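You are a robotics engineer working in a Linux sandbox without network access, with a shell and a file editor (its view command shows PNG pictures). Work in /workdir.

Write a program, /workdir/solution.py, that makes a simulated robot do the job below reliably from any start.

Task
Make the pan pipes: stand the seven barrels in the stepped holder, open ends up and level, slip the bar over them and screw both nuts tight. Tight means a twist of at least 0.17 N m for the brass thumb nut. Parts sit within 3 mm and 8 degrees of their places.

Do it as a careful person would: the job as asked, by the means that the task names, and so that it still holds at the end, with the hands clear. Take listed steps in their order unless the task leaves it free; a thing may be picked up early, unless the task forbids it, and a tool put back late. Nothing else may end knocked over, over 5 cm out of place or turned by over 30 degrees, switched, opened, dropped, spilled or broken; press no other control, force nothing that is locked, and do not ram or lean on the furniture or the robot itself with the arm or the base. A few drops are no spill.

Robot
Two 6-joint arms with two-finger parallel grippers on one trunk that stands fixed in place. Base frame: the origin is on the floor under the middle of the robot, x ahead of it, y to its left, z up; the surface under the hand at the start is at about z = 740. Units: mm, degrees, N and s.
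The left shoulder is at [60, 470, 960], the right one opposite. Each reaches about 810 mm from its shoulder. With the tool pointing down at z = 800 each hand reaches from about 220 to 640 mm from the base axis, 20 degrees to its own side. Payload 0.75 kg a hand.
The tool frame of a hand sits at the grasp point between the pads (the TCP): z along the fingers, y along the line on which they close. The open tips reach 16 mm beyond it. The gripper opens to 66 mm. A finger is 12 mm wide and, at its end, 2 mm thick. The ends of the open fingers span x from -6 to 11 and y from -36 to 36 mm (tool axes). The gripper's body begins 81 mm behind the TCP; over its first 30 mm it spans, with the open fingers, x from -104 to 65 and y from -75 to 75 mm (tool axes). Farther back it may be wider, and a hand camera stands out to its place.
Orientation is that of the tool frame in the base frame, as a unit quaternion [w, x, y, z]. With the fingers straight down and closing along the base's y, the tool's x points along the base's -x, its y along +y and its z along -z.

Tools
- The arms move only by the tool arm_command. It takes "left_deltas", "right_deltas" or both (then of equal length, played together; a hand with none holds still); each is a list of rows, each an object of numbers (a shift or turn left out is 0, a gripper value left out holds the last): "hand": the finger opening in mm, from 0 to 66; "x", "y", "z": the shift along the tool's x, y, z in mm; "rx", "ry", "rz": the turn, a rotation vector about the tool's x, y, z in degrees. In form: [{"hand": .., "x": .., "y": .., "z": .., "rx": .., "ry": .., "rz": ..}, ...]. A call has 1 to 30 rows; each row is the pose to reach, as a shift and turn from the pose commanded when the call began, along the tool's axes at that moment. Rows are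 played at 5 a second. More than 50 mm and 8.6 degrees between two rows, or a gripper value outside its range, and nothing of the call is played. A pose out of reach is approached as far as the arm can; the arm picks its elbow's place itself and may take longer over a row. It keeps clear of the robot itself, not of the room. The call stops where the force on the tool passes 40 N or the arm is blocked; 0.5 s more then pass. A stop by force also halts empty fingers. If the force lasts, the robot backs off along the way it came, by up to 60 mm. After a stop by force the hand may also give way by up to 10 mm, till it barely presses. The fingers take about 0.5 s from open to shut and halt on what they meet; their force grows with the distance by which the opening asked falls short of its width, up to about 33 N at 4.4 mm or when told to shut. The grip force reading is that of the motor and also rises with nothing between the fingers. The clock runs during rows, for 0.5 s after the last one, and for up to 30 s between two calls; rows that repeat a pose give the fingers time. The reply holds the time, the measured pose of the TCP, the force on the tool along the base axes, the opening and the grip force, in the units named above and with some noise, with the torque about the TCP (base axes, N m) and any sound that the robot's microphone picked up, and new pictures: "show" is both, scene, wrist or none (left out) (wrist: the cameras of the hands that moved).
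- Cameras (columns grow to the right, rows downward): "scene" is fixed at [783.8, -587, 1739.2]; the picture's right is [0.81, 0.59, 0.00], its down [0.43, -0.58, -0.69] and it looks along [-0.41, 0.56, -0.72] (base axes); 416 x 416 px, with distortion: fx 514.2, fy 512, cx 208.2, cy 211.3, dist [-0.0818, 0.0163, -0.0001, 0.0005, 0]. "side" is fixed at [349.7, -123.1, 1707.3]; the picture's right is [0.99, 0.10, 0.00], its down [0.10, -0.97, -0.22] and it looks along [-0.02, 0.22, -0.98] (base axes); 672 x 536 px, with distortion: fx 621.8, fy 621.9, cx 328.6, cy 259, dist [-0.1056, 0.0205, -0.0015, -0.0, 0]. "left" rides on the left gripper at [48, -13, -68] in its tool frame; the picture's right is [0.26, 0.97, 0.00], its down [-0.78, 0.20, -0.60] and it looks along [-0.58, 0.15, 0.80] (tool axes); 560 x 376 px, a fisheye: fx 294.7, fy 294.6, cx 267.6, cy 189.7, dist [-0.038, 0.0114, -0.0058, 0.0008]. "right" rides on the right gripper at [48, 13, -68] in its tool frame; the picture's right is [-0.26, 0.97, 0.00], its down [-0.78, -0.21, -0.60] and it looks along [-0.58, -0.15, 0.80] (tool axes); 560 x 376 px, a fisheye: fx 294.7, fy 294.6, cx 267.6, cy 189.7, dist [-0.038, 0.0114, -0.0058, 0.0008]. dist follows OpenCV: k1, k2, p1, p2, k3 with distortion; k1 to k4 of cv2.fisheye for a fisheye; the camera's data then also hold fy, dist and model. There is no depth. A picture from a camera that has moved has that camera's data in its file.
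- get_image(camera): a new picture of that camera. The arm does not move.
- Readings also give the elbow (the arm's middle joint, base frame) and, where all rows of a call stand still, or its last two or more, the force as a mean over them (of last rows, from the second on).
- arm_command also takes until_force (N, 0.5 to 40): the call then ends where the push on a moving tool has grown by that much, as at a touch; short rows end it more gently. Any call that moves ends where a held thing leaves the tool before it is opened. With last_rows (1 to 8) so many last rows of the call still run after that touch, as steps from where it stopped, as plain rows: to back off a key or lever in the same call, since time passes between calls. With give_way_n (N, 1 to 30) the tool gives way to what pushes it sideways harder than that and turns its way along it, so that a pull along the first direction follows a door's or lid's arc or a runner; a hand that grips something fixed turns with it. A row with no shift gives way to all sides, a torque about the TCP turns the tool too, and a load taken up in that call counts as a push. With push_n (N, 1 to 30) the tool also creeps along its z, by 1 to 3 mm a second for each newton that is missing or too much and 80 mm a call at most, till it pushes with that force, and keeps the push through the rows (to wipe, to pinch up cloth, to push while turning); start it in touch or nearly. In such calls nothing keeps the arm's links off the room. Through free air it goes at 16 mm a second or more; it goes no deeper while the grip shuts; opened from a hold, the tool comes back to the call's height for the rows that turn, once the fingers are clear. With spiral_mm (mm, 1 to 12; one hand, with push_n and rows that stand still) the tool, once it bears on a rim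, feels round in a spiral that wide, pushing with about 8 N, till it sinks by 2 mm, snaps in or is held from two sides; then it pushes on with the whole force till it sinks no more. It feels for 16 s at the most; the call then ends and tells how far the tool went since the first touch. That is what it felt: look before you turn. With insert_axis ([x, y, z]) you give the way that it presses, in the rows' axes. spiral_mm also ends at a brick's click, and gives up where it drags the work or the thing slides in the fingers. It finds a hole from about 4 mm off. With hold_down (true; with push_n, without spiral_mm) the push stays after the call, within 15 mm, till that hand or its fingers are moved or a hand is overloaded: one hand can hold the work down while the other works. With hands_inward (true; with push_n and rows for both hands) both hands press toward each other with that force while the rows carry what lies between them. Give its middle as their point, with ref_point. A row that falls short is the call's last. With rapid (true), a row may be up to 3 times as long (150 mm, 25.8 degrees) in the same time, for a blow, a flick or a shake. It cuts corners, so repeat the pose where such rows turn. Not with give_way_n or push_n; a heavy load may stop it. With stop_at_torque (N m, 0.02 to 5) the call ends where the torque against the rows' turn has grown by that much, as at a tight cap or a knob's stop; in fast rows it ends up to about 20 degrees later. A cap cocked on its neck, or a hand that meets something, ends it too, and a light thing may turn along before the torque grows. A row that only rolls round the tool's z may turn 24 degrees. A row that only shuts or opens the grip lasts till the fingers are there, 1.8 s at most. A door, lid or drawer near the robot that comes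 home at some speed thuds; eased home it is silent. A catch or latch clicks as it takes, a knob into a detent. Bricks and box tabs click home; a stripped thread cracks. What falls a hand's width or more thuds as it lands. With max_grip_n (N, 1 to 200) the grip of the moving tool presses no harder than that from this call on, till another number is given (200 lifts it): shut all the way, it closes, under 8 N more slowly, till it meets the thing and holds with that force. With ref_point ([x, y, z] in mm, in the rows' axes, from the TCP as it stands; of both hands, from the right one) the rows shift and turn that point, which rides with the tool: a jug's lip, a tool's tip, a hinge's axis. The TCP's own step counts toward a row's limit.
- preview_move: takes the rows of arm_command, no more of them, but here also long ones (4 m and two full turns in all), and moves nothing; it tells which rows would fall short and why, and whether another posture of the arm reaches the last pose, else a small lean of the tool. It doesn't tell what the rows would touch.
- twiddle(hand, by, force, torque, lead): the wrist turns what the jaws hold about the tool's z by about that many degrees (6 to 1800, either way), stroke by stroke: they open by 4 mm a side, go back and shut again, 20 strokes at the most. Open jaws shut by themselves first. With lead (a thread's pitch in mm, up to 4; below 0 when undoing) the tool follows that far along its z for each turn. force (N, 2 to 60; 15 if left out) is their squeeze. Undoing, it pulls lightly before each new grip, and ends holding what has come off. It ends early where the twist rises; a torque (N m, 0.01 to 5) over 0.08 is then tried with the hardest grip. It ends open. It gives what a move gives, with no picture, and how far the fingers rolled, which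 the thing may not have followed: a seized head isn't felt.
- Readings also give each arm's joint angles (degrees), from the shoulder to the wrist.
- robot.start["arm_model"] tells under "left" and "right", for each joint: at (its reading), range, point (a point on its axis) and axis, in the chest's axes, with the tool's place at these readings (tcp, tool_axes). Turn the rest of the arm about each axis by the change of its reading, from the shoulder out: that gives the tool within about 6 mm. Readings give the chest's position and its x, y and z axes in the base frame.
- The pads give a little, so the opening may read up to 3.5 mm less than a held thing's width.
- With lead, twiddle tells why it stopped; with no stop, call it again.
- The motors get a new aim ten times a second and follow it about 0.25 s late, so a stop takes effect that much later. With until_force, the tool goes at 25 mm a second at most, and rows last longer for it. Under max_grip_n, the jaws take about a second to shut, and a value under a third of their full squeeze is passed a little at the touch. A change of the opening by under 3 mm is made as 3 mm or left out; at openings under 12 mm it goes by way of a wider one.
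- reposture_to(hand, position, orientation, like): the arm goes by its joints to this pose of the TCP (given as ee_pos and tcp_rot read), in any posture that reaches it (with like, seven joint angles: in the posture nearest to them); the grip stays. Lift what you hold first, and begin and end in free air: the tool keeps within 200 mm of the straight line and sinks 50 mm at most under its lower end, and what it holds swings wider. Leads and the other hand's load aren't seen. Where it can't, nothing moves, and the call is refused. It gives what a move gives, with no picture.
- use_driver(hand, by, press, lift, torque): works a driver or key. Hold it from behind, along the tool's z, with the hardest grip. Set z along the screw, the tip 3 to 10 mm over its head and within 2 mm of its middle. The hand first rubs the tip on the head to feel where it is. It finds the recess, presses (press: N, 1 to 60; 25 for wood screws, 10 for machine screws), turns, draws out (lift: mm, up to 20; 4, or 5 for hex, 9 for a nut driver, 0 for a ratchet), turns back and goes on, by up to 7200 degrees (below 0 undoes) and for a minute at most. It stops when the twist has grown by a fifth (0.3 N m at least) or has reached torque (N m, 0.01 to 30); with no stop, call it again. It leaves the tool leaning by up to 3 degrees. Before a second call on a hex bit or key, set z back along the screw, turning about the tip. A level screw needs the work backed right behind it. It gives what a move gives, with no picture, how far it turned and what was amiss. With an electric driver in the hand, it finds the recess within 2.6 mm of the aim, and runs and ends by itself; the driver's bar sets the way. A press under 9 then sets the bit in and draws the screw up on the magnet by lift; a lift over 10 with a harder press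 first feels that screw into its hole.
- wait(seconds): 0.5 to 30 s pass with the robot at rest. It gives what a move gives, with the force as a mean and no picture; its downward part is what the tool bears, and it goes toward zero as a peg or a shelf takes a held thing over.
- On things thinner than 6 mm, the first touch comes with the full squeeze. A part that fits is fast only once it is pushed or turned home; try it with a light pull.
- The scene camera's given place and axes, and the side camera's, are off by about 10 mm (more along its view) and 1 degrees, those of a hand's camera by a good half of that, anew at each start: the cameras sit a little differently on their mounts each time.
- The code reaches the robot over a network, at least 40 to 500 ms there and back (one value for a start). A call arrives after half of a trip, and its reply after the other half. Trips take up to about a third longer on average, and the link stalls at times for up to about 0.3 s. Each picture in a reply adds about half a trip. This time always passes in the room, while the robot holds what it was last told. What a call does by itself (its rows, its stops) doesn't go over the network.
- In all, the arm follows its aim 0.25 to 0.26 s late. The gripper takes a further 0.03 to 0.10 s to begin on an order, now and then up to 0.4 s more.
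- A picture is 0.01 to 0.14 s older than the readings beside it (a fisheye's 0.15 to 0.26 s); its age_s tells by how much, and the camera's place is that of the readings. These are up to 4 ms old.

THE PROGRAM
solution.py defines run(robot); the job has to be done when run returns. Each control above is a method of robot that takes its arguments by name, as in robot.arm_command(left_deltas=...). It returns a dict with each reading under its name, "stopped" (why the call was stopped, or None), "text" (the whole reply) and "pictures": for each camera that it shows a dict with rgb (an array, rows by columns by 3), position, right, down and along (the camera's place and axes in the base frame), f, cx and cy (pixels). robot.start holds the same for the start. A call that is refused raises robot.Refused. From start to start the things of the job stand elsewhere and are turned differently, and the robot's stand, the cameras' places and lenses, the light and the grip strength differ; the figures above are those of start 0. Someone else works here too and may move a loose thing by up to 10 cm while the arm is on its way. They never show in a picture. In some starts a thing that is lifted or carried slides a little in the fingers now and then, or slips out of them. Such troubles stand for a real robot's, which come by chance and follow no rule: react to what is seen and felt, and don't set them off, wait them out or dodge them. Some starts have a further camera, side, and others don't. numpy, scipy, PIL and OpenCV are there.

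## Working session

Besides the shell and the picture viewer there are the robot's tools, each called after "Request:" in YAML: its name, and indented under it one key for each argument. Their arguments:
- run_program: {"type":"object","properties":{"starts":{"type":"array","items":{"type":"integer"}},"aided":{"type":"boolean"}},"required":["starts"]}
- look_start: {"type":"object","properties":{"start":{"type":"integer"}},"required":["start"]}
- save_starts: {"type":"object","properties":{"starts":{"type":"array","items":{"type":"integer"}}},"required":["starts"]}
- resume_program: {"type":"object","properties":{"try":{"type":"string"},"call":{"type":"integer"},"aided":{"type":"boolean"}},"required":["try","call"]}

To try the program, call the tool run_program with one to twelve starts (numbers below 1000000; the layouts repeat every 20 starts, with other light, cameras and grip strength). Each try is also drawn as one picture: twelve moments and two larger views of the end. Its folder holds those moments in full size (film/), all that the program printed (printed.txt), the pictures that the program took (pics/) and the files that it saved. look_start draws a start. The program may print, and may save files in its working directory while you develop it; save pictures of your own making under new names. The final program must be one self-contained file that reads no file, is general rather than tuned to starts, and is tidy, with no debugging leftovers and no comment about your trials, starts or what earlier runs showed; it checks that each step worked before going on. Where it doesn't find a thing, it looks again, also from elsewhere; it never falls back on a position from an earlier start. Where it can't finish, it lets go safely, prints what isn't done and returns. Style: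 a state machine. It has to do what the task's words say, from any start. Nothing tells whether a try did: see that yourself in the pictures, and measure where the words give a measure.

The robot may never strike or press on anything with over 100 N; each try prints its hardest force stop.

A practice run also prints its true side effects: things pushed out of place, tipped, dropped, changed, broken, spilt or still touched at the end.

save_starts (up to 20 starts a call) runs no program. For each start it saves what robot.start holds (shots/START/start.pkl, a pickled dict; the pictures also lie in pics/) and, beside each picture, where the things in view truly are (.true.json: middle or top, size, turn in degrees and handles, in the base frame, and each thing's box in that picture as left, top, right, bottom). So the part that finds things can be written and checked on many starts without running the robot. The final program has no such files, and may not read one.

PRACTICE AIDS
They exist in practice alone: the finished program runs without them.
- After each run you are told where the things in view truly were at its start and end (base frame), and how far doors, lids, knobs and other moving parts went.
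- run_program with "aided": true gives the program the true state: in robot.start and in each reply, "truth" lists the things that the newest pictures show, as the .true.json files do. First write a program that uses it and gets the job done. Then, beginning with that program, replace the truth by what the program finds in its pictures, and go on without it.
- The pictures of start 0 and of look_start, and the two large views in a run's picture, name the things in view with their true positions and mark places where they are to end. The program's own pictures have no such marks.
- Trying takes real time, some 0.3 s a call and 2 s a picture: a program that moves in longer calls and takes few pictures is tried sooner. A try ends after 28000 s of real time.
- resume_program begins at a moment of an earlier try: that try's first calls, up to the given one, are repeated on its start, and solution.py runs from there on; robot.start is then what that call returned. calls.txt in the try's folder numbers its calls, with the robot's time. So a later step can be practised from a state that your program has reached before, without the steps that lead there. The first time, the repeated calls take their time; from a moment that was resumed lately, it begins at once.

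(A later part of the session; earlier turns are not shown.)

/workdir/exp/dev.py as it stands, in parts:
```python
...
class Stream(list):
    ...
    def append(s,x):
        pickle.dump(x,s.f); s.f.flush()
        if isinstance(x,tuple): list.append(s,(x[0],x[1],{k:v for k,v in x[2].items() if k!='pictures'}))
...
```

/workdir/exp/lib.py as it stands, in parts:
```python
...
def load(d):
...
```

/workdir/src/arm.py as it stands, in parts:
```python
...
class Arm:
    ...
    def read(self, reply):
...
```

```bash
cd /workdir; cat src/track.py; cat src/arm.py
```

```text
# ---------------------------------------------------------------- finding modelled edges in pictures

PAINT = {'table': (188, 188, 153), 'board': (86, 115, 128), 'ply': (157, 154, 117), 'block': (128, 110, 79),
         'bar': (137, 114, 88), 'hole': (38, 34, 22), 'steel': (150, 155, 160), 'label': (205, 215, 212),
         'finger': (42, 46, 44), 'glare': (255, 255, 215), 'brass': (150, 135, 48), 'pink': (165, 110, 134),
         'purple': (100, 72, 140), 'blue': (58, 86, 148), 'green': (59, 128, 71), 'yellow': (160, 148, 44),
         'orange': (165, 102, 40), 'red': (136, 58, 49)}
PAINTS = list(PAINT)
SHADES = np.log(np.array(list(PAINT.values()), float) + 8)
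GLOSSY = PAINTS.index('pink')


class Solid:
    """A convex piece: a prism given by the corners of its two ends, or a cylinder along z."""

    def __init__(self, paint, corners=None, centre=None, radius=0, half=0, traced=True):
        self.paint, self.traced = PAINTS.index(paint), traced
        self.round = corners is None
        if self.round:
            self.centre, self.radius, self.half = np.array(centre, float), radius, half
            self.reach = math.hypot(radius, half)
            turns = np.arange(16) * math.pi / 8
            self.corners = self.centre + [(radius * math.cos(a), radius * math.sin(a), z)
                                          for z in (-half, half) for a in turns]
            return
        self.corners = np.array(corners, float)
        self.centre = self.corners.mean(0)
        self.reach = np.linalg.norm(self.corners - self.centre, axis=1).max()
        n = len(self.corners) // 2
        ring = [(i, (i + 1) % n) for i in range(n)]
        self.links = np.array(ring + [(a + n, b + n) for a, b in ring] + [(i, i + n) for i in range(n)])
        a, b, c = self.corners[np.array([(0, 1, 2), (n, n + 1, n + 2)] + [(i, j, j + n) for i, j in ring]).T]
        normals = unit(np.cross(b - a, c - a))
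        self.normals = normals * np.sign(((a - self.centre) * normals).sum(1))[:, None]
        self.offsets = (a * self.normals).sum(1)

    def hit(self, eye, rays):
        """Distance at which each ray enters the solid; inf where it misses."""
        if self.round:
            o = eye - self.centre
            a = np.maximum((rays[:, :2] ** 2).sum(1), 1e-12)
            b = rays[:, :2] @ o[:2]
            disc = b * b - a * (o[:2] @ o[:2] - self.radius ** 2)
            root = np.sqrt(np.maximum(disc, 0))
            caps = (np.array([-self.half, self.half]) - o[2]) / (rays[:, 2:] + 1e-12)
            near = np.maximum((-b - root) / a, caps.min(1))
            far = np.where(disc > 0, np.minimum((-b + root) / a, caps.max(1)), -np.inf)
        else:
            slope = rays @ self.normals.T + 1e-12
            at = (self.offsets - self.normals @ eye) / slope
            near, far = np.where(slope < 0, at, -np.inf).max(1), np.where(slope > 0, at, np.inf).min(1)
        return np.where((near < far) & (near > 0), near, np.inf)

    def outline(self, eye, pitch):
        """Points and directions along the edges, about pitch radians apart as seen from eye.

        The sheen of a glossy tube blurs its flanks inward, so these points are numbered in opposite pairs.
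        """
        step = max(pitch * np.linalg.norm(self.centre - eye), .5)
        points, tangents, pairs, ends = [], [], [], []
        if self.round:
            n = max(12, int(4 * math.pi * self.radius / step))
            turns = (np.arange(n) + .5) * 2 * math.pi / n
            ring = np.stack([np.cos(turns), np.sin(turns), 0 * turns], 1)
            for z in [self.half] if self.half < .1 else [self.half, -self.half]:
                points.append(self.centre + ring * self.radius + [0, 0, z])
                tangents.append(np.cross(UP, ring))
                pairs.append(np.zeros(n, int))
            o = eye - self.centre
            if math.hypot(o[0], o[1]) > self.radius * 1.05 and self.half >= .1:
                for side in (-1, 1):
                    a = math.atan2(o[1], o[0]) + side * math.acos(self.radius / math.hypot(o[0], o[1]))
                    p = self.centre + self.radius * np.array([math.cos(a), math.sin(a), 0])
                    ends.append((p - UP * self.half, p + UP * self.half))
        else:
            ends = self.corners[self.links]
        for a, b in ends:
            n = max(1, min(48, int(np.linalg.norm(b - a) / step + 1e-6)))
            points.append(a + ((np.arange(n) + .5) / n)[:, None] * (b - a))
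            tangents.append(np.tile(unit(b - a), (n, 1)))
            pairs.append(np.arange(1, n + 1) * (self.paint >= GLOSSY))
        return np.vstack(points), np.vstack(tangents), np.concatenate(pairs)


def box(paint, xs, ys, zs, traced=True):
    ring = [(xs[0], ys[0]), (xs[1], ys[0]), (xs[1], ys[1]), (xs[0], ys[1])]
    return Solid(paint, [(x, y, z) for z in zs for x, y in ring], traced=traced)


def cylinder(paint, x, y, zs, radius, traced=True):
    return Solid(paint, centre=(x, y, (zs[0] + zs[1]) / 2), radius=radius, half=(zs[1] - zs[0]) / 2, traced=traced)


def opening(x, y, z, radius, traced=True):
    return cylinder('hole', x, y, (z - .03, z + .03), radius, traced)


def cast(parts, rays):
    """Depth, paint and part index of the first thing on each camera ray. A part is (pose in the camera, solids)."""
    depth, paint, owner = np.full(len(rays), np.inf), np.zeros(len(rays), int), np.full(len(rays), -1)
    for index, (pose, solids) in enumerate(parts):
        eye, local = inv(pose)[:3, 3], rays @ pose[:3, :3]
        for solid in solids:
            way = solid.centre - eye
            gap = way @ way - solid.reach ** 2
            near = np.flatnonzero(local @ way > math.sqrt(gap)) if gap > 0 else np.arange(len(rays))
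            if len(near):
                at = solid.hit(eye, local[near])
                first = at < depth[near]
                near = near[first]
                depth[near], paint[near], owner[near] = at[first], solid.paint, index
    return depth, paint, owner


class Edges:
    """Visible edge points of some parts, with the colour step to be expected across each."""

    def __init__(self, view, parts, wanted, pitch):
        found = [(np.zeros((0, 3)), np.zeros((0, 3)), np.zeros(0, int), np.zeros(0, int))]
        for index in wanted:
            pose, solids = parts[index]
            for solid in solids:
                if solid.traced:
                    p, t, pair = solid.outline(inv(pose)[:3, 3], pitch)
                    found.append((apply(pose, p), t @ pose[:3, :3].T, np.full(len(p), index),
                                  np.where(pair, pair + 50 * index, 0)))
        self.point, tangent, self.owner, self.pair = (np.concatenate(a) for a in zip(*found))
        self.pixel = view.project(self.point)
        self.normal = unit(view.project(self.point + tangent * .1) - self.pixel)[:, ::-1] * [1, -1]
        self.keep(view.sees(self.point))
        self.keep(cast(parts, unit(self.point))[0] > np.linalg.norm(self.point, axis=1) - 1.5)
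        across = self.pixel[:, None] + self.normal[:, None] * np.array([-3, -.6, .6, 3])[:, None]
        _, paint, owner = (a.reshape(-1, 4) for a in cast(parts, view.rays(across.reshape(-1, 2))))
        glaring = view.glare(self.pixel[:, None] + self.normal[:, None] * np.array([-4, -4, 4, 4])[:, None])
        paint[glaring & (paint == PAINTS.index('brass'))] = PAINTS.index('glare')
        self.paints = paint[:, 1:3]
        stark = np.isin(self.paints, [PAINTS.index(name) for name in ('hole', 'finger', 'glare')]).any(1)
        stark &= self.pair == 0
        step = SHADES[paint[:, 1]] - SHADES[paint[:, 2]]
        self.weights = unit(step - np.where(stark, 0, .85 + .15 * (self.pair > 0))[:, None] * step.mean(1)[:, None])
        self.contrast = (step * self.weights).sum(1)
        outer, outer_owner = paint[:, [0, 3]], owner[:, [0, 3]]
        rim = (outer == PAINTS.index('hole')) & (outer_owner == owner[:, 1:3]) & (self.paints >= GLOSSY)
        clean = ((outer == self.paints) | rim).all(1)
        own = (owner[:, 1:3] == self.owner[:, None]).any(1)
        self.keep(clean & own & (self.contrast > .2) & (paint != PAINTS.index('steel')).all(1))
        self.keep((self.pair == 0) | (np.bincount(self.pair, minlength=1)[self.pair] == 2))

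    def keep(self, which):
        for name, values in vars(self).items():
            setattr(self, name, values[which])

    def paired(self, values):
        """These values, with those of each pair of points replaced by their mean."""
        sums = np.zeros((self.pair.max() + 1,) + values.shape[1:])
        np.add.at(sums, self.pair, values)
        return np.where((self.pair > 0).reshape((-1,) + (1,) * (values.ndim - 1)), sums[self.pair] / 2, values)

    def search(self, view, reach):
        """Offset along each normal of the matching step within about reach pixels, and whether there is one."""
        soft = self.pair > 0
        reach = reach + 1.5 * soft
        steps = np.arange(-math.ceil(reach.max()) - 4, math.ceil(reach.max()) + 4.01, .5)
        lines = self.pixel[:, None] + self.normal[:, None] * steps[:, None]
        side = self.normal[:, None, ::-1] * [1.3, -1.3]
        colours = sum(sample(view.rgb, lines + k * side) for k in (-1, 0, 1)) / 3
        shade = (np.log(colours + 8) * self.weights[:, None]).sum(2)
        drop = np.where(soft[:, None], shade[:, 3:-13] - shade[:, 13:-3], shade[:, 5:-11] - shade[:, 11:-5])
        drop /= self.contrast[:, None]
        rows, away = np.arange(len(drop)), abs(steps[8:-8]) / reach[:, None]
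        best = (np.minimum(drop, 1 + .1 * drop) * np.exp(-.35 * away ** 2) * (away <= 1)).argmax(1)
        found = (drop[rows, best] > .25) & (abs(steps[best + 8]) < reach - .5)
        near = colours[rows[:, None], best[:, None] + np.arange(17)]
        change = near[:, 2:4].sum(1) - near[:, -4:-2].sum(1)
        mix = (near * (change - soft[:, None] * change.mean(1, keepdims=True))[:, None]).sum(2)
        slope = (mix[:, :-2] - mix[:, 2:]) * (abs(np.arange(-7, 8)) <= 5 + 2 * soft[:, None])
        slope = np.maximum(slope - .4 * slope.max(1, keepdims=True), 0) + 1e-9
        offset = steps[best + 8] + slope @ np.arange(-3.5, 3.6, .5) / slope.sum(1)
        return self.paired(offset), self.paired(found * 1.0) == 1

    def slopes(self, view):
        """How each point's offset along its normal changes with a shift and turn in the camera's frame."""
        moved = view.project(self.point[:, None] + np.eye(3) * .01) - self.pixel[:, None]
        slopes = (moved * self.normal[:, None]).sum(2) / .01
        return self.paired(np.hstack([slopes, np.cross(self.point, slopes)]))

    def best_of(self, view, steps):
        """Of some shifts and turns in the camera's frame, the one that lays the edges best on the picture."""
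        shade, scores = cv2.GaussianBlur(np.log(view.rgb + 8), (0, 0), 2), []
        for some in np.array_split(steps, len(steps) // 400 + 1):
            pixels = view.project(self.point @ rot(some[:, 3:]).transpose(0, 2, 1) + some[:, None, :3])
            drop = sample(shade, pixels - self.normal * 4) - sample(shade, pixels + self.normal * 4)
            scores.append(np.clip((drop * self.weights).sum(2) / self.contrast, -.6, .6).mean(1))
        return steps[np.concatenate(scores).argmax()]


# ---------------------------------------------------------------- one arm

RANDOM = np.random.default_rng(0)
HALF_WIDTH = 500
TOUCH = 4


class Trouble(Exception):
    """A step did not work out."""


class Stopped(Trouble):
    """The robot ended a move early."""


class Friction:
    """Many guesses at each joint's dead band: it stands still while its lag behind its aim is within sag +- play."""

    GUESSES = 400
    PLAY = np.array([.32, .83, .47, .15, .18, .28]) * DEG
    NOISE = np.array([.05, .12, .18, .09, .14, .11]) * DEG

    def __init__(self):
        self.play = self.PLAY * RANDOM.lognormal(0, .15, (self.GUESSES, 6))
        self.sag = RANDOM.normal(0, 6 * self.NOISE, self.play.shape)

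    def motion(self, lag, count=GUESSES):
        """How far the joints move, by each guess, when they are given this lag."""
        return lag - np.clip(lag, (self.sag - self.play)[:count], (self.sag + self.play)[:count])

    def learn(self, lag, motion, drift):
        self.sag += RANDOM.normal(0, drift * self.NOISE, self.sag.shape)
        self.play *= RANDOM.lognormal(0, .03, self.play.shape) * (self.PLAY / self.play) ** .05
        odds = (1 + ((self.motion(lag) - motion) / self.NOISE) ** 2 / 4) ** -2.5
        picks = np.stack([RANDOM.choice(self.GUESSES, self.GUESSES, p=p) for p in (odds / odds.sum(0)).T], 1)
        self.sag, self.play = np.take_along_axis(self.sag, picks, 0), np.take_along_axis(self.play, picks, 0)


class Arm:
    """Moves the true tool frame through poses in the board's frame, making up for joint offsets and friction."""

    def __init__(self, robot, world, side):
        self.robot, self.world, self.side = robot, world, side
        self.chain = Chain(robot.start['arm_model'][side], np.array(robot.start['chest position']))
        self.low, self.high = (self.chain.limits + [8 * DEG, -8 * DEG]).T
        self.low[2:5] = self.chain.crook + 21 * DEG, -120 * DEG, 20 * DEG
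        self.high[2:4] = 145 * DEG, 120 * DEG
        self.friction = Friction()
        self.read(robot.start)
        self.lose_aim()
        self.q_seen = self.q
        self.bias = world.add(np.zeros(6), np.array([1.5, 1.5, 2, 3, 3, 3]) * DEG)
        self.slack = world.add(np.eye(4), spread(0, 0))
        self.mount = world.add(inv(self.aim) @ self.view.given, spread((5, 5, 10), .5))

    def read(self, reply):
        w, x, y, z = reply[self.side + '_tcp_rot']
        told = frame(Rotation.from_quat([x, y, z, w]).as_matrix(), reply[self.side + '_ee_pos'])
        q = np.radians(reply[self.side + '_joint angles'])[self.chain.used]
        pose, jacobian = self.chain.forward(q)
        weighted = jacobian.T / spread(.1, .04) ** 2
        normal = weighted @ jacobian + np.eye(6) / (.04 * DEG) ** 2
        self.q = q + np.linalg.solve(normal, weighted @ difference(pose, told))
        self.width, self.push = reply[self.side + '_grip_width'], reply[self.side + '_force'][2]
        self.clock = reply['time_s']
        if self.side in reply['pictures']:
            self.view = View(reply['pictures'][self.side])

    def lose_aim(self):
        self.aim = self.chain.forward(self.q)[0]

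    def tool(self, q=None):
        pose = self.chain.forward((self.q if q is None else q) + self.bias.pose)[0]
        return inv(self.world.site.pose) @ pose @ self.slack.pose

    def camera(self):
        return self.tool() @ self.mount.pose

    def joints(self, pose):
        """Joint readings at which the tool truly has this pose."""
        return self.chain.solve(self.world.site.pose @ pose @ inv(self.slack.pose)) - self.bias.pose

    def postures(self, poses):
        """The same, roughly, for many poses."""
        return self.chain.backward(self.world.site.pose @ poses) - self.bias.pose

    def room(self, q):
        """Degrees left to the nearest end of a joint's comfortable range."""
        return np.minimum(q - self.low, self.high - q).min(-1) / DEG

    def allows(self, q):
        return self.room(q) > -7

    def strain(self, poses, give=0):
        """How awkward each of many poses is; inf where it is out of reach or sticks out at the robot's side."""
        room, sideways = self.room(self.postures(poses)), (self.world.site.pose @ poses)[:, 1]
        inside = np.maximum(abs(sideways[:, 3]), abs(sideways @ (*self.chain.wrist, 1))) < HALF_WIDTH + give
        return np.where((room > -give) & inside, np.maximum(1 - room / 15, 0) ** 2, np.inf)

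    def command(self, poses, hand=None, look=False, **options):
        """Pass through these commanded poses, in as many calls as that takes."""
        steps = [step for a, b in zip([self.aim] + poses, poses) for step in line(a, b, 48, 8.4 * DEG)]
        while steps:
            start, rows, step = inv(self.aim), [], np.zeros(6)
            while steps and len(rows) < 30 and np.linalg.norm(step[3:]) < 169 * DEG:
                self.aim = steps.pop(0)
                step = difference(np.eye(4), start @ self.aim)
                rows.append(dict(zip(('x', 'y', 'z', 'rx', 'ry', 'rz'), np.r_[step[:3], step[3:] / DEG].tolist())))
                if hand is not None:
                    rows[-1]['hand'] = float(hand)
            reply = self.robot.arm_command(**{self.side + '_deltas': rows}, **options,
                                           show='wrist' if look and not steps else 'none')
            self.read(reply)
            if reply['stopped'] or 'out of reach' in reply['text']:
                self.lose_aim()
                raise Stopped(reply['stopped'] or f'the {self.side} arm fell short')

    def aims(self, path, pressing=False):
        """Commanded poses for joint readings: each joint leads by the friction that it has to overcome.

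        When pressing, the shoulder never leads upward, so that the hand doesn't pull up on what it holds.
        """
        sag, play = self.friction.sag.mean(0), self.friction.play.mean(0)
        heading, aims = np.clip((self.chain.solve(self.aim) - self.q - sag) / play, -1, 1), []
        for last, q in zip([self.q] + path, path):
            heading = np.clip(heading + (q - last) / (.12 * DEG), -1, 1)
            heading[1] = max(heading[1], 0) if pressing else heading[1]
            aims.append(self.chain.forward(q + sag + play * heading)[0])
        return aims

    def play(self, path, hold=0, **options):
        """Follow joint readings through free air."""
        aims, start = self.aims(path), self.q
        self.command(aims + aims[-1:] * hold, **options)
        self.friction.learn(self.chain.solve(self.aim) - start, self.q - start, 2.5)

    def path(self, poses):
        path = [self.joints(pose) for pose in poses]
        if not self.allows(np.array(path)).all():
            raise Trouble(f'the {self.side} arm does not reach')
        return path

    def slide(self, pose, pace, **options):
        """Go straight to a pose, by so many mm a row."""
        self.play(self.path(line(self.tool(), pose, pace)), **options)

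    def glide(self, poses, **options):
        """Follow poses with something in the grip that is fast to the work."""
        self.command(self.aims(self.path(poses), pressing=True), **options)

    def sweep(self, goal):
        """The joints' shortest way to these readings, easing in and out."""
        way = difference(self.tool(), self.tool(goal))
        count = 2 + math.ceil(max(np.linalg.norm(way[:3]) / 20, np.linalg.norm(way[3:]) / (4.5 * DEG),
                                  abs(goal - self.q).sum() / (9 * DEG)))
        return [self.q + (goal - self.q) * (1 - math.cos(k * math.pi / count)) / 2 for k in range(1, count + 1)]

    def still(self, rows=1, **options):
        self.command([self.aim] * rows, **options)

    def ease(self, point, shift, urge):
        """Shift a point of the tool frame, slowly and with the commanded orientation untouched.

        That is the steadiest way to move. Of many trial commands, the one is sent that does best against friction;
        urge is the weight of falling short in height against a miss sideways.
        """
        site, start = self.world.site.pose, self.q
        pose, jacobian = self.chain.forward(start + self.bias.pose)
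        effect = jacobian[:3] + np.cross(jacobian[3:].T, pose[:3, :3] @ point).T
        steer, lag = np.linalg.inv(self.chain.forward(start)[1])[:, :3], self.chain.solve(self.aim) - start
        wanted = site[:3, :3] @ shift
        best = wanted + RANDOM.normal(0, 6, (16, 1, 3))
        for size in (4, 3, 2, 1, .5, .3):
            trials = np.concatenate([best, best + RANDOM.normal(0, size, (16, 40, 3))], 1)
            misses = self.friction.motion(lag + (trials @ steer.T)[:, :, None], 40) @ effect.T - wanted
            costs = (misses ** 2 @ (1, 1, urge) + .3 * np.minimum(misses[..., 2], 0) ** 2).mean(2)
            costs += .002 * ((trials - wanted) ** 2).sum(2)
            best = np.take_along_axis(trials, costs.argmin(1)[:, None, None], 1)
        best = best[costs.min(1).argmin(), 0]
        self.command(line(self.aim, shifted(*best) @ self.aim, 1.5))
        self.friction.learn(self.chain.solve(self.aim) - start, self.q - start, .6)

    def descend(self, point, goal, tolerance=np.inf, rim=-np.inf, feels=4):
        """Bring a point of the tool frame down to goal in even steps, and in short ones past a rim of this height.

        Where it bears on something it feels about with a light push. Returns the miss sideways; inf if held up.
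        """
        stalls = trims = touches = 0
        for _ in range(50):
            gap, touching = apply(self.tool(), point) - goal, self.push > TOUCH
            arrived = gap[2] < 1.5 + max(1.5 * touching, .5 * stalls)
            if arrived and (np.hypot(*gap[:2]) < tolerance and gap[2] > -3 or trims == 4 or touching):
                return np.hypot(*gap[:2])
            if stalls == 4 or touches == feels:
                break
            step, aside = max(gap[2], 0) / max(1, round(gap[2] / 7)), np.zeros(3)
            if gap[2] < -3:
                step = gap[2] + 1
            elif gap[2] > rim - 2.5:
                step = min(step, max(gap[2] - rim + 1.5, 2.5))
            if touching:
                step = np.clip((TOUCH + 3 - self.push) / 1.5, -2, 1.5)
                aside = apply(yawed(2.4 * touches), (.6 * math.sqrt(touches), 0, 0))
            self.ease(point, aside - gap * (1, 1, 0) - step * UP, .2 * 4 ** stalls)
            sunk = gap[2] - apply(self.tool(), point)[2] + goal[2]
            stalls = stalls + 1 if sunk < step / 3 and not arrived and self.push <= TOUCH else 0
            trims, touches = trims + arrived, touches + touching
        self.ease(point, 3 * UP, 1)
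        return np.inf

    def look(self):
        self.view = View(self.robot.get_image(camera=self.side)['pictures'][self.side])
```

```bash
cd /workdir; for s in 037_start0 037_start2; do echo "#### $s"; done; awk '/== search/{p=0} {print}' runs/037_start0/printed.txt | grep -n -A40 "call 27[0-9]" | cut -c1-260 | head -90
```

```text
#### 037_start0
#### 037_start2
176:DROPPED left nut 1 t 596.3 call 271 f 1.00 [ 45.7  88.7 150.6] z[-0.4 -0.1 57.3] [(array([ 63., 129.,  18.]), 180), (array([ -93., -273.,   13.]), 90)]
177:== carry left nut call 271 t 596 real 668
178-left nut: it slipped out
179:== recover left nut call 271 t 596 real 668
180:== search left nut call 272 t 598 real 668
181-  look 273 l th0 az15 d [-0.1 -0.3 -0.3] [-0.  -0.   0.2] board:284/0.92 fingers:115/1.00 holder:26/0.88  
182-  look 275 l th15 az-135 d [0.2 0.1 0.6] [-0.1  0.  -0.1] board:343/0.75 fingers:100/0.85 holder:72/0.81  
183-  look 276 l th30 az-60 d [-0.   0.4  0.7] [ 0.1 -0.1 -0. ] board:178/0.90 fingers:109/0.97 holder:75/0.92  
184-      resting 1.5s spot [ 46.1  98.5 130.7] 
185-  look 277 l th15 az-75 d [-0.5 -0.1 -0.1] [-0.1 -0.1  0.1] board:320/0.92 fingers:113/0.96 holder:72/0.97  
186-  look 278 l th-0 az-75 d [0.1 0.1 0. ] [-0.   0.   0.1] board:290/0.92 fingers:108/0.81 holder:31/0.77  
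187-  look 280 l th15 az75 d [ 0.1 -0.3 -0.7] [ 0.1 -0.1  0. ] board:299/0.91 fingers:114/0.99  
188-  look 282 l th15 az-165 d [ 0.4 -0.2  0.1] [-0.1 -0.  -0.1] board:377/0.75 fingers:97/0.81 holder:63/0.84  
189-      resting 1.2s spot [ 66.  127.1  25.3] [ 63.  129.1  11. ] z[ 0.   0.  57.3] match 0.66 holes 0.000 stray 0.11
190-  look 282 l th15 az-165 d [ 0. -0.  0.] [ 0.  0. -0.] board:374/0.75 fingers:97/0.80 holder:62/0.85 left nut:30/0.57  | est-true [ 1.6  0.5 -1.1] tilt 0/180
191-== pick left nut call 282 t 642 real 710
192-  look 284 l th10 az-90 d [ 0.  -0.3 -0.3] [-0.1 -0.1  0. ] board:218/0.92 fingers:108/0.59 holder:39/0.87 left nut:72/0.62  | est-true [ 0.1  0.2 -3.4] tilt 1/180
193-      recheck left nut gain 0.011 match 0.95 d [ 0. -1.  0.] 0.0deg [ 63.  129.2   7.6] z[ 0.5  0.2 57.3]
194-      descend 287 2.7 (-0.3 0.1 14) (-1.3 0.9 8|2) (-2.4 1.2 1|6)
195-RECOVERED left nut t 662.0
196-DROPPED left nut 2 t 675.4 call 295 f 1.00 [ 46.6  87.2 150.9] z[-0.2 -0.2 57.3] [(array([ 45.,  87., 117.]), 180), (array([ -93., -273.,   13.]), 90)]
197-== carry left nut call 295 t 675 real 750
198-left nut: it slipped out
199-== recover left nut call 295 t 675 real 750
200-== search left nut call 296 t 677 real 751
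201-  look 297 l th15 az180 d [-0.1  0.1  0.4] [ 0.1 -0.   0. ] board:440/0.83 fingers:109/0.85 holder:98/0.89  
202-  look 299 l th15 az-45 d [-0.6  0.1 -0. ] [ 0.  0. -0.] board:178/0.95 fingers:114/1.00 holder:64/0.95  
203-  look 301 l th30 az60 d [ 0.2 -0.4 -0.3] [ 0.1 -0.1 -0. ] board:231/0.97 fingers:115/1.00  
204-      resting 2.0s spot [ 66.   92.1 166.1] [ 45.5  87.1 124. ] z[  0.    0.  -57.3] match 0.67 holes 0.007 stray 0.10
205-  look 302 l th15 az75 d [-0.  -0.2  0. ] [0. 0. 0.] board:284/0.92 fingers:112/1.00  
206-  look 304 l th15 az-75 d [-0.2  0.4  0.6] [-0.   0.   0.1] board:290/0.96 fingers:102/0.92 holder:53/0.92  
207-  look 305 l th30 az-165 d [ 0.1 -0.  -0.1] [-0.1 -0.  -0.1] board:312/0.74 fingers:108/0.67 holder:141/0.89  
208-      resting 1.8s spot [ 45.3  87.3 116.7] [ 44.7  86.8 124.2] z[  1.1  -0.1 -57.3] match 0.88 holes 0.007 stray 0.03
209-  look 305 l th30 az-165 d [ 0. -0. -0.] [-0.  0. -0.] board:301/0.78 fingers:109/0.66 holder:143/0.90  | est-true [-0.2 -0.2  0.2] tilt 179/180
210-RECOVERED and on the stud left nut t 714.5
211-== search right nut call 305 t 714 real 784
212-  look 308 r th1 az44 d [ 1.1 -0.1 -0.4] [-0.1 -0.1 -0.1] board:276/0.96 fingers:102/1.00 holder:27/0.93  
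213-  look 309 r th-1 az60 d [-0.4  0.  -0.1] [-0.  -0.   0.1] board:343/0.93 fingers:108/0.99 holder:24/0.92  
214-  look 310 r th-14 az60 d [ 0.7 -0.5 -0.2] [-0.1 -0.1  0. ] board:282/0.96 fingers:105/0.97 holder:40/0.88  
215-  look 311 r th-15 az60 d [-0.1  0.1 -0.3] [-0.   0.1  0. ] board:177/0.99 fingers:108/1.00 holder:23/0.87  
216-  look 313 r th16 az180 d [ 0.9 -0.2  0.6] [ 0.1  0.1 -0. ] board:262/0.90 fingers:110/0.71  
217-  look 317 l th29 az-75 d [-1.3  0.3  0.2] [-0.1  0.  -0.1] board:280/0.85 fingers:115/0.94 holder:16/0.94  
218-      resting 1.2s spot [ -91.9 -272.8   14.1] [ -93.7 -265.8   12. ] z[  2.6 -57.2   0. ] match 0.78 holes -0.001 stray 0.12
219-  look 317 l th29 az-75 d [-0.1  0.1 -0. ] [-0. -0. -0.] board:272/0.88 fingers:115/0.94 holder:16/0.94  | est-true [-0.4  0.2 -1. ] tilt 90/90
220-== pick right nut call 317 t 764 real 824
```

```bash
cd /workdir; grep -h "resting" runs/0{31,32,33,34,37}_start*/printed.txt | cut -c1-200 | wc -l; grep -h "resting" runs/037_start*/printed.txt | cut -c1-200 | head -120
```

```text
223
      resting 1.0s spot [ 95.2 201.9  23.4] [ 94.7 201.4  11. ] z[ 0.   0.  57.3] match 0.69 holes 0.013 stray 0.02
      resting 1.5s spot [ 46.1  98.5 130.7] 
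      resting 1.2s spot [ 66.  127.1  25.3] [ 63.  129.1  11. ] z[ 0.   0.  57.3] match 0.66 holes 0.000 stray 0.11
      resting 2.0s spot [ 66.   92.1 166.1] [ 45.5  87.1 124. ] z[  0.    0.  -57.3] match 0.67 holes 0.007 stray 0.10
      resting 1.8s spot [ 45.3  87.3 116.7] [ 44.7  86.8 124.2] z[  1.1  -0.1 -57.3] match 0.88 holes 0.007 stray 0.03
      resting 1.2s spot [ -91.9 -272.8   14.1] [ -93.7 -265.8   12. ] z[  2.6 -57.2   0. ] match 0.78 holes -0.001 stray 0.12
      resting 1.1s spot [-40.7 -20.5  20.8] [-40.7 -20.   11. ] z[ 0.   0.  57.3] match 0.83 holes 0.039 stray 0.21
      resting 1.8s spot [-13.  -35.3  99.2] [ -2.  -84.3  25. ] z[  0.    0.  -57.3] match 0.82 holes 0.036 stray 0.09
      resting 1.1s spot [ -2.  -84.2  19.6] [ -2.  -83.7  25. ] z[  0.    0.  -57.3] match 0.75 holes 0.004 stray 0.00
      resting 1.2s spot [-61.7 211.   27.2] [-57.4 217.5  23. ] z[-39.4 -41.6   0. ] match 0.68 holes -0.001 stray 0.02
      resting 0.9s spot [-38.8 -20.3  20.3] [-38.8 -20.3  11. ] z[ 0.   0.  57.3] match 0.67 holes 0.040 stray 0.00
      resting 1.0s spot [ 44.9 -86.6 126.8] [ 44.9 -88.6 115.9] z[-0.1 -0.  57.3] match 0.81 holes 0.031 stray 0.08
      resting 1.0s spot [ 96.6 192.5  25.3] [ 99.1 189.   11. ] z[ 0.   0.  57.3] match 0.85 holes 0.038 stray 0.02
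      resting 1.1s spot [ 95.8 178.9  25.3] [ 95.8 178.9  11. ] z[ 0.   0.  57.3] match 0.85 holes 0.014 stray 0.06
      resting 1.2s spot [ 76.4 125.8  62.6] 
      resting 1.2s spot [148.9 108.2   7.6] [148.4 105.7  14. ] z[  0.    0.  -57.3] match 0.96 holes 0.012 stray 0.04
      resting 1.1s spot [-61.1 212.2  25.6] [-55.7 217.2  23. ] z[-43.7 -37.1   0. ] match 0.74 holes 0.004 stray 0.00
      resting 1.1s spot [ 36.5  70.2 121.8] [ 35.2  71.9 128.9] z[  2.5 -46.7 -33.1] match 0.81 holes -0.007 stray 0.14
      resting 4.0s spot [-57.5 209.9  27.8] [-61.3 202.8  23. ] z[39.4 41.6  0. ] match 0.71 holes 0.015 stray 0.02
      resting 1.2s spot [-60.3 210.9  25.2] [-65.6 204.4  23. ] z[39.4 41.6  0. ] match 0.73 holes 0.010 stray 0.01
      resting 1.8s spot [-31.4 212.1  46. ] [-20.4 223.6  25. ] z[  0.    0.  -57.3] match 0.78 holes 0.013 stray 0.01
      resting 1.2s spot [-21.7 223.8  19.8] [-20.7 223.3  25. ] z[  0.    0.  -57.3] match 0.83 holes 0.024 stray 0.01
      resting 1.3s spot [-58.5 205.4  23.7] [-50.5 209.2  23. ] z[-41.6 -39.4   0. ] match 0.68 holes 0.018 stray 0.01
      resting 0.9s spot [-59.2 210.8  22.6] [-59.2 210.3  11. ] z[ 0.   0.  57.3] match 0.73 holes 0.015 stray 0.01
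      resting 0.8s spot [ -55.1 -258.    22.9] [ -55.6 -259.    11. ] z[ 0.   0.  57.3] match 0.82 holes 0.041 stray 0.02
      resting 1.0s spot [  19.3 -151.5   25.8] [  20.3 -153.5   11. ] z[ 0.   0.  57.3] match 0.84 holes 0.050 stray 0.01
      resting 0.8s spot [  29.8 -138.4   25.1] [  28.8 -139.4   11. ] z[ 0.   0.  57.3] match 0.86 holes 0.041 stray 0.00
      resting 1.4s spot [  49.6 -101.3  154.2] 
      resting 0.9s spot [  23.9 -133.3   19.6] [  24.4 -133.8   25. ] z[  0.    0.  -57.3] match 0.85 holes 0.028 stray 0.01
      resting 1.0s spot [ -66.7 -219.    25.1] [ -60.2 -223.9   23. ] z[-40.9  40.1   0. ] match 0.67 holes 0.021 stray 0.02
      resting 1.5s spot [ -48.2 -122.2   96.7] [ -40.7 -165.2   25. ] z[  0.    0.  -57.3] match 0.81 holes 0.053 stray 0.02
      resting 0.9s spot [ -40.1 -164.2   18.2] [ -41.1 -165.2   25. ] z[  0.    0.  -57.3] match 0.72 holes 0.027 stray 0.02
      resting 1.9s spot [ -69.6 -220.5   27.2] [ -65.  -226.3   23. ] z[-41.9  39.    0. ] match 0.64 holes 0.015 stray 0.04
      resting 1.1s spot [-70.7 201.   24.8] [-69.7 200.5  11. ] z[ 0.   0.  57.3] match 0.78 holes 0.025 stray 0.00
      resting 1.8s spot [-19.9 155.6  23. ] [-20.9 154.6  11. ] z[ 0.   0.  57.3] match 0.78 holes 0.000 stray 0.01
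      resting 1.1s spot [-21.  154.5  17.7] 
      resting 1.0s spot [-28.2  78.   24.1] [-28.7  78.   11. ] z[ 0.   0.  57.3] match 0.80 holes 0.062 stray 0.01
      resting 1.2s spot [ 31.5  84.1 135. ] 
      resting 1.0s spot [-18.9  72.9  19.4] [-19.4  72.4  25. ] z[  0.    0.  -57.3] match 0.73 holes 0.003 stray 0.01
      resting 2.4s spot [-58.8 211.   26.7] [-63.8 205.1  23. ] z[40.9 40.1  0. ] match 0.76 holes -0.011 stray 0.00
      resting 1.0s spot [-61.3 208.2  23.9] [-61.3 207.7  11. ] z[ 0.   0.  57.3] match 0.83 holes 0.056 stray 0.00
      resting 1.8s spot [-36.7 187.2  23.2] [-37.7 186.7  11. ] z[ 0.   0.  57.3] match 0.81 holes 0.044 stray 0.01
      resting 1.0s spot [ 44.7  87.8 129.7] [ 45.   87.8 115.8] z[-0.1  0.1 57.3] match 0.87 holes 0.046 stray 0.07
      resting 1.1s spot [ -88.1 -238.1   24. ] [ -90.1 -240.1   11. ] z[ 0.   0.  57.3] match 0.86 holes 0.044 stray 0.01
      resting 0.7s spot [ -69.5 -218.8   25.1] [ -69.5 -218.8   11. ] z[ 0.   0.  57.3] match 0.79 holes 0.049 stray 0.00
      resting 0.9s spot [ 44.6 -90.1 127.7] [ 44.6 -87.9 116. ] z[-0.1 -0.  57.3] match 0.94 holes 0.029 stray 0.05
      resting 1.3s spot [101.5 142.4  22.8] [101.  141.9  11. ] z[ 0.   0.  57.3] match 0.88 holes 0.045 stray 0.02
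      resting 1.5s spot [ 58.5  95.4 125.8] 
      resting 1.1s spot [  26.9 -255.7   23.6] [  25.9 -255.2   11. ] z[ 0.   0.  57.3] match 0.90 holes 0.053 stray 0.01
      resting 1.3s spot [-39.1 -20.4  22.7] [-39.1 -20.4  11. ] z[ 0.   0.  57.3] match 0.79 holes 0.044 stray 0.01
      resting 1.6s spot [-28.1 -19.5  74. ] [ -1.  -66.6  31.7] z[-24.7  49.9 -13.7] match 0.84 holes -0.032 stray 0.03
      resting 1.0s spot [ -1.6 -64.7  26. ] [  0.4 -65.7  11. ] z[ 0.   0.  57.3] match 0.83 holes 0.057 stray 0.01
      resting 2.0s spot [13.7  6.3 83.7] [11.6 43.5 24.4] z[-47.8  30.9  -6.2] match 0.71 holes 0.021 stray 0.90
      resting 1.3s spot [ 5.8 48.2 25.8] [12.2 43.4 23. ] z[-48.1  31.2   0. ] match 0.72 holes 0.007 stray 0.01
      resting 1.0s spot [-57.9 211.4  22.8] [-58.4 210.4  11. ] z[ 0.   0.  57.3] match 0.79 holes 0.037 stray 0.00
      resting 1.0s spot [  4.8 145.7  23.1] [  3.8 145.2  11. ] z[ 0.   0.  57.3] match 0.74 holes 0.014 stray 0.00
      resting 0.9s spot [ 46.6  88.6 132.2] [ 44.3  88.3 116. ] z[-0.3  0.1 57.3] match 0.91 holes 0.023 stray 0.22
      resting 1.0s spot [116.4 134.9  14.7] [122.7 134.3  18.2] z[-43.6   0.2 -37.2] match 0.88 holes -0.011 stray 0.05
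      resting 1.1s spot [-59.4 211.5  27.8] [-64.4 205.6  23. ] z[40.9 40.1  0. ] match 0.71 holes 0.000 stray 0.02
      resting 1.2s spot [-58.6 209.9  25.5] [-63.8 203.7  23. ] z[41.9 39.   0. ] match 0.70 holes 0.001 stray 0.02
      resting 1.2s spot [-58.6 210.2  25.6] [-63.7 203.8  23. ] z[41.3 39.7  0. ] match 0.70 holes -0.000 stray 0.02
      resting 0.7s spot [ -59.2 -148.7   24.7] [ -59.7 -148.7   11. ] z[ 0.   0.  57.3] match 0.78 holes 0.044 stray 0.00
      resting 1.5s spot [ 45.2 -89.4 127.5] [ 44.1 -86.9 116.5] z[-0.2  0.2 57.3] match 0.87 holes 0.038 stray 0.07
      resting 1.0s spot [-99.5 143.5  22.3] [-99. 142.  11.] z[ 0.   0.  57.3] match 0.73 holes 0.029 stray 0.06
      resting 1.4s spot [-64.6 127.8  33.7] [-67.6 124.3  29. ] z[ 0.   0.  57.3] match 0.74 holes 0.004 stray 0.10
      resting 0.9s spot [-11.5 102.4  23.3] [-13.  101.4  11. ] z[ 0.   0.  57.3] match 0.73 holes 0.004 stray 0.01
      resting 1.5s spot [11.4 94.6 23.4] [ 4.1 91.8 12.6] z[-13.9  -1.2  55.6] match 0.68 holes 0.011 stray 0.17
      resting 1.3s spot [-4.1 73.5 31.1] [-4.7 74.4 23. ] z[-11.5 -56.1   0. ] match 0.68 holes 0.007 stray 0.01
      resting 1.9s spot [-60.8  64.8  83.9] [-26.3  57.5  21.4] z[-3.9 55.7 12.9] match 0.74 holes -0.004 stray 0.09
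      resting 1.1s spot [-27.   64.1  25.6] [-25.7  73.   23. ] z[ -6.7 -56.9   0. ] match 0.71 holes -0.003 stray 0.01
      resting 0.9s spot [-58.7 212.6  21.4] [-59.7 211.6  11. ] z[ 0.   0.  57.3] match 0.67 holes 0.024 stray 0.01
      resting 1.1s spot [ -11.8 -226.3   23.3] [ -12.8 -227.8   11. ] z[ 0.   0.  57.3] match 0.79 holes 0.047 stray 0.05
      resting 1.3s spot [ 42.5 -97.7 135. ] 
      resting 0.9s spot [  12.8 -148.    21. ] [  13.8 -148.5   25. ] z[  0.    0.  -57.3] match 0.82 holes 0.043 stray 0.01
      resting 0.9s spot [ -69.6 -220.5   27.2] [ -74.5 -215.    23. ] z[ 40.1 -40.9   0. ] match 0.62 holes 0.014 stray 0.02
      resting 1.0s spot [ 45.7 -87.8 126.1] [ 44.6 -88.3 116. ] z[ 0.  -0.2 57.3] match 0.94 holes 0.024 stray 0.05
      resting 1.2s spot [148.5 142.8   7.1] [146.5 142.8  14. ] z[  0.    0.  -57.3] match 0.90 holes 0.033 stray 0.07
      resting 2.6s spot [ -63.2 -148.6   25.6] [ -63.3 -140.1   23. ] z[  0.6 -57.3   0. ] match 0.64 holes 0.013 stray 0.01
      resting 1.2s spot [ -62.5 -147.7   27. ] [ -62.9 -140.2   23. ] z[ -0.6 -57.3   0. ] match 0.69 holes -0.004 stray 0.01
      resting 1.8s spot [-13.6 -66.9  14.9] [ -1.6 -56.9  11. ] z[ 0.   0.  57.3] match 0.84 holes 0.045 stray 0.01
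      resting 2.2s spot [ -0.4 -56.   22.1] [ -1.4 -57.   11. ] z[ 0.   0.  57.3] match 0.83 holes 0.039 stray 0.03
      resting 0.8s spot [27.7 25.5 36. ] 
      resting 1.3s spot [ 3.5 99.3 28.2] [ 7.9 92.3 23. ] z[-35.9  44.6   0. ] match 0.72 holes 0.009 stray 0.02
      resting 1.2s spot [-10.2  90.3  24.8] [-1.4 87.3 23. ] z[-35.5  45.    0. ] match 0.75 holes 0.005 stray 0.01
      resting 1.4s spot [-58.6 209.4  26.3] [-63.8 203.7  23. ] z[42.7 38.2  0. ] match 0.75 holes 0.015 stray 0.01
      resting 0.8s spot [  9.6 228.9  26.6] [  9.1 230.9  11. ] z[ 0.   0.  57.3] match 0.68 holes 0.013 stray 0.03
      resting 0.9s spot [ 46.9  86.3 131.1] [ 45.1  87.5 115.8] z[ 0.   0.1 57.3] match 0.88 holes 0.046 stray 0.04
      resting 1.0s spot [  24.7 -228.6   23. ] [  24.2 -230.1   11. ] z[ 0.   0.  57.3] match 0.84 holes 0.051 stray 0.02
      resting 1.2s spot [  42.2 -121.4   80.2] 
      resting 1.1s spot [   9.3 -122.9   27.1] [   8.1 -131.9   23. ] z[ 6.2 57.   0. ] match 0.75 holes 0.005 stray 0.00
      resting 0.8s spot [ -59.1 -152.    25.3] [ -64.2 -147.1   23. ] z[ 41.2 -39.9   0. ] match 0.62 holes 0.018 stray 0.02
      resting 1.0s spot [ -57.6 -152.8   27.1] [ -63.6 -146.9   23. ] z[ 40.9 -40.1   0. ] match 0.67 holes 0.001 stray 0.02
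      resting 0.7s spot [ -59.8 -148.7   20.6] [ -59.8 -148.2   11. ] z[ 0.   0.  57.3] match 0.81 holes 0.048 stray 0.00
      resting 0.9s spot [ 42.2 -90.  135. ] 
      resting 1.0s spot [ -8.9 -85.4  27. ] [-15.1 -90.7  23. ] z[50.6 26.8  0. ] match 0.81 holes -0.001 stray 0.02
      resting 0.9s spot [ -58.5 -149.2   26.1] [ -63.4 -143.2   23. ] z[ 40.5 -40.5   0. ] match 0.63 holes 0.009 stray 0.01
      resting 1.0s spot [ -56.8 -149.2   27.1] [ -62.9 -143.4   23. ] z[ 41.6 -39.4   0. ] match 0.67 holes 0.003 stray 0.02
      resting 0.8s spot [ -60.1 -149.9   20.9] [ -60.1 -149.9   11. ] z[ 0.   0.  57.3] match 0.82 holes 0.049 stray 0.00
      resting 0.9s spot [ -37.7 -133.1   24.3] [ -39.2 -133.1   11. ] z[ 0.   0.  57.3] match 0.79 holes 0.050 stray 0.00
      resting 1.7s spot [  -5.5 -112.9   44.4] [ -19.5 -107.9   25. ] z[  0.    0.  -57.3] match 0.81 holes 0.063 stray 0.01
      resting 0.8s spot [ -19.5 -107.8   19.3] [ -20.  -107.8   25. ] z[  0.    0.  -57.3] match 0.82 holes 0.047 stray 0.01
      resting 1.1s spot [ -71.5 -218.4   26.6] [ -72.3 -210.9   23. ] z[ -1.5 -57.3   0. ] match 0.70 holes 0.005 stray 0.01
      resting 0.7s spot [  11.3 -230.9   23.1] [  10.8 -231.4   11. ] z[ 0.   0.  57.3] match 0.85 holes 0.048 stray 0.02
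      resting 0.9s spot [-69.5 199.4  23.5] [-70.  200.4  11. ] z[ 0.   0.  57.3] match 0.76 holes 0.048 stray 0.00
      resting 1.6s spot [ -5.8 143.4  26.2] [ -6.8 143.9  11. ] z[ 0.   0.  57.3] match 0.76 holes 0.011 stray 0.00
      resting 1.0s spot [  4.5 131.5  20.4] [  2.5 130.   11. ] z[ 0.   0.  57.3] match 0.67 holes 0.003 stray 0.00
      resting 1.9s spot [ -0.4 128.4  24.3] [ -3.9 129.4  11. ] z[ 0.   0.  57.3] match 0.72 holes 0.051 stray 0.01
      resting 1.6s spot [ 14.5 110.9  36. ] 
      resting 0.9s spot [-32.4 102.1  23.1] [-32.9 101.6  11. ] z[ 0.   0.  57.3] match 0.80 holes 0.040 stray 0.01
      resting 1.3s spot [-31.8 102.5  23.3] [-31.3 100.5  11. ] z[ 0.   0.  57.3] match 0.76 holes 0.018 stray 0.00
      resting 1.0s spot [  39.7 -280.7   11.3] [  39.2 -282.2    0. ] z[ 0.   0.  57.3] match 0.98 holes 0.035 stray 0.05
      resting 2.6s spot [  60.5 -182.8   30.6] [  60.9 -174.4   24.3] z[ -3.9 -56.9  -5.6] match 0.79 holes -0.008 stray 0.08
      resting 2.3s spot [ -59.1 -148.7   21.1] [ -58.6 -148.7   11. ] z[ 0.   0.  57.3] match 0.77 holes 0.044 stray 0.00
      resting 1.2s spot [  20.1 -100.3   61. ] 
      resting 1.1s spot [ 388.9 -424.     8. ] 
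      resting 1.7s spot [  20.1 -100.3   61. ] 
      resting 1.1s spot [ 45.4  18.2 129.8] 
      resting 1.0s spot [  20.1 -100.3   61. ] 
      resting 1.0s spot [ 385.9 -427.     8. ] 
      resting 1.1s spot [ 326.4 -395.3    8. ] 
```

```bash
cd /workdir; ls exp tmp | head -120; nproc; grep -c "  look" runs/037_start*/printed.txt; ls runs | sed -n '100,140p'
```

```text
exp:
a1.py
a2.py
a3.py
a4.py
a5.py
a6.py
ba0.py
ba1.pkl
ba1.py
balib.py
base.py
bf.py
bf2.py
dev.py
e1.py
e2.py
e3.py
e4.py
e5.py
e6.py
e7.py
f1.py
f2.py
f4.py
f5.py
g0.py
k0.py
k1.py
lib.py
model.py
mounts.pkl
replay.py
setup.py
t1.py
t2.py
t3.py
t4.py
t5.py
t6.py
tb.py
views.pkl
views2.pkl
x_drag.py
x_drop.py
x_nutdrop.py
x_tight.py

tmp:
b1.py
b2.py
b3.py
c1.py
c2.py
cs.py
cum.py
e29.py
e30.py
e31.py
e35.py
e36.py
ed.py
endview.py
f1.py
f2.py
f3.py
fd.pkl
fd.py
fd2.py
fd3.py
fd4.py
fr.pkl
fr.py
g1.py
gates.pkl
gp.py
h.py
h2.py
hue.py
j1.py
j2.py
j3.py
k.py
k1.py
k2.py
k3.py
k4.py
k5.py
lagd.py
log.pkl
m1.py
m12.txt
m13.txt
m17.txt
m2.py
m3.py
m4.py
m4.txt
m5.py
n.py
nv.py
o0000_left.jpg
o0000_right.jpg
o0003_right.jpg
o0004_right.jpg
o0005_right.jpg
o0007_left.jpg
o0008_left.jpg
o0009_left.jpg
o0012_left.jpg
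o0020_left.jpg
o0022_left.jpg
o0024_left.jpg
o0025_left.jpg
o0029_left.jpg
o0044_left.jpg
o0046_left.jpg
o0049_left.jpg
o0055_left.jpg
o0057_left.jpg
2
runs/037_start0/printed.txt:114
runs/037_start1/printed.txt:170
runs/037_start12/printed.txt:122
runs/037_start13/printed.txt:141
runs/037_start15/printed.txt:126
runs/037_start17/printed.txt:199
runs/037_start19/printed.txt:308
runs/037_start2/printed.txt:151
runs/037_start4/printed.txt:196
runs/037_start7/printed.txt:131
037_start7
```

```bash
cd /workdir; cat > tmp/ud1.py <<'EOF'
# dataset of nut resting calls: sights, spot, world, truth
exec(open('/workdir/exp/lib.py').read())
import re,glob
out=[]
for d in sorted(glob.glob('/workdir/runs/037_start*'))+sorted(glob.glob('/workdir/runs/033_start*')):
    L,S=load(d); k=-1
    lines=open(d+'/printed.txt').read().split('\n')
    for i,l in enumerate(lines):
        if l.startswith('  look'): k+=1
        if l.startswith('      resting') and 'match' in l and 'nut' in S[k]['name']:
            spot=np.array(re.findall(r'\[([^\]]*)\]',l)[0].split(),float)
            pos=np.array(re.findall(r'\[([^\]]*)\]',l)[1].split(),float)
            n=S[k]['n']
            bs=[t for c in L[:n+1] for t in c[2].get('truth') or [] if 'board' in t['name']]
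            b=np.array(bs[-1]['centre'],float); b[2]=740
            ts=[(np.array(t['centre'])-b,t['tilt']) for c in L[S[k-2]['n']:n+1] for t in c[2].get('truth') or [] if 'nut' in t['name']]
            if not ts: continue
            t=min(ts,key=lambda t:np.linalg.norm(t[0]-pos))
            out.append(dict(d=d.split('/')[-1],n=n,name=S[k]['name'],spot=spot,line=l,truth=t,snaps=[(s['after'],L[s['n']][2]['pictures'][s['side']] if s['side'] in L[s['n']][2]['pictures'] else None) for s in S[k-2:k+1]]))
    print(d,len(out),flush=True)
pickle.dump(out,open('/workdir/tmp/ud.pkl','wb'))
EOF
timeout 500 python3 tmp/ud1.py; ls -la tmp/ud.pkl
```

```text
/workdir/runs/037_start0 11
/workdir/runs/037_start1 30
/workdir/runs/037_start12 41
/workdir/runs/037_start13 57
/workdir/runs/037_start15 69
/workdir/runs/037_start17 93
/workdir/runs/037_start19 102
/workdir/runs/037_start2 119
/workdir/runs/037_start4 139
/workdir/runs/037_start7 152
/workdir/runs/033_start164 154
/workdir/runs/033_start262 156
/workdir/runs/033_start285 158
/workdir/runs/033_start308 165
/workdir/runs/033_start329 167
/workdir/runs/033_start359 171
-rw-r--r-- 1 agent agent 400411298 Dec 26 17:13 tmp/ud.pkl
```

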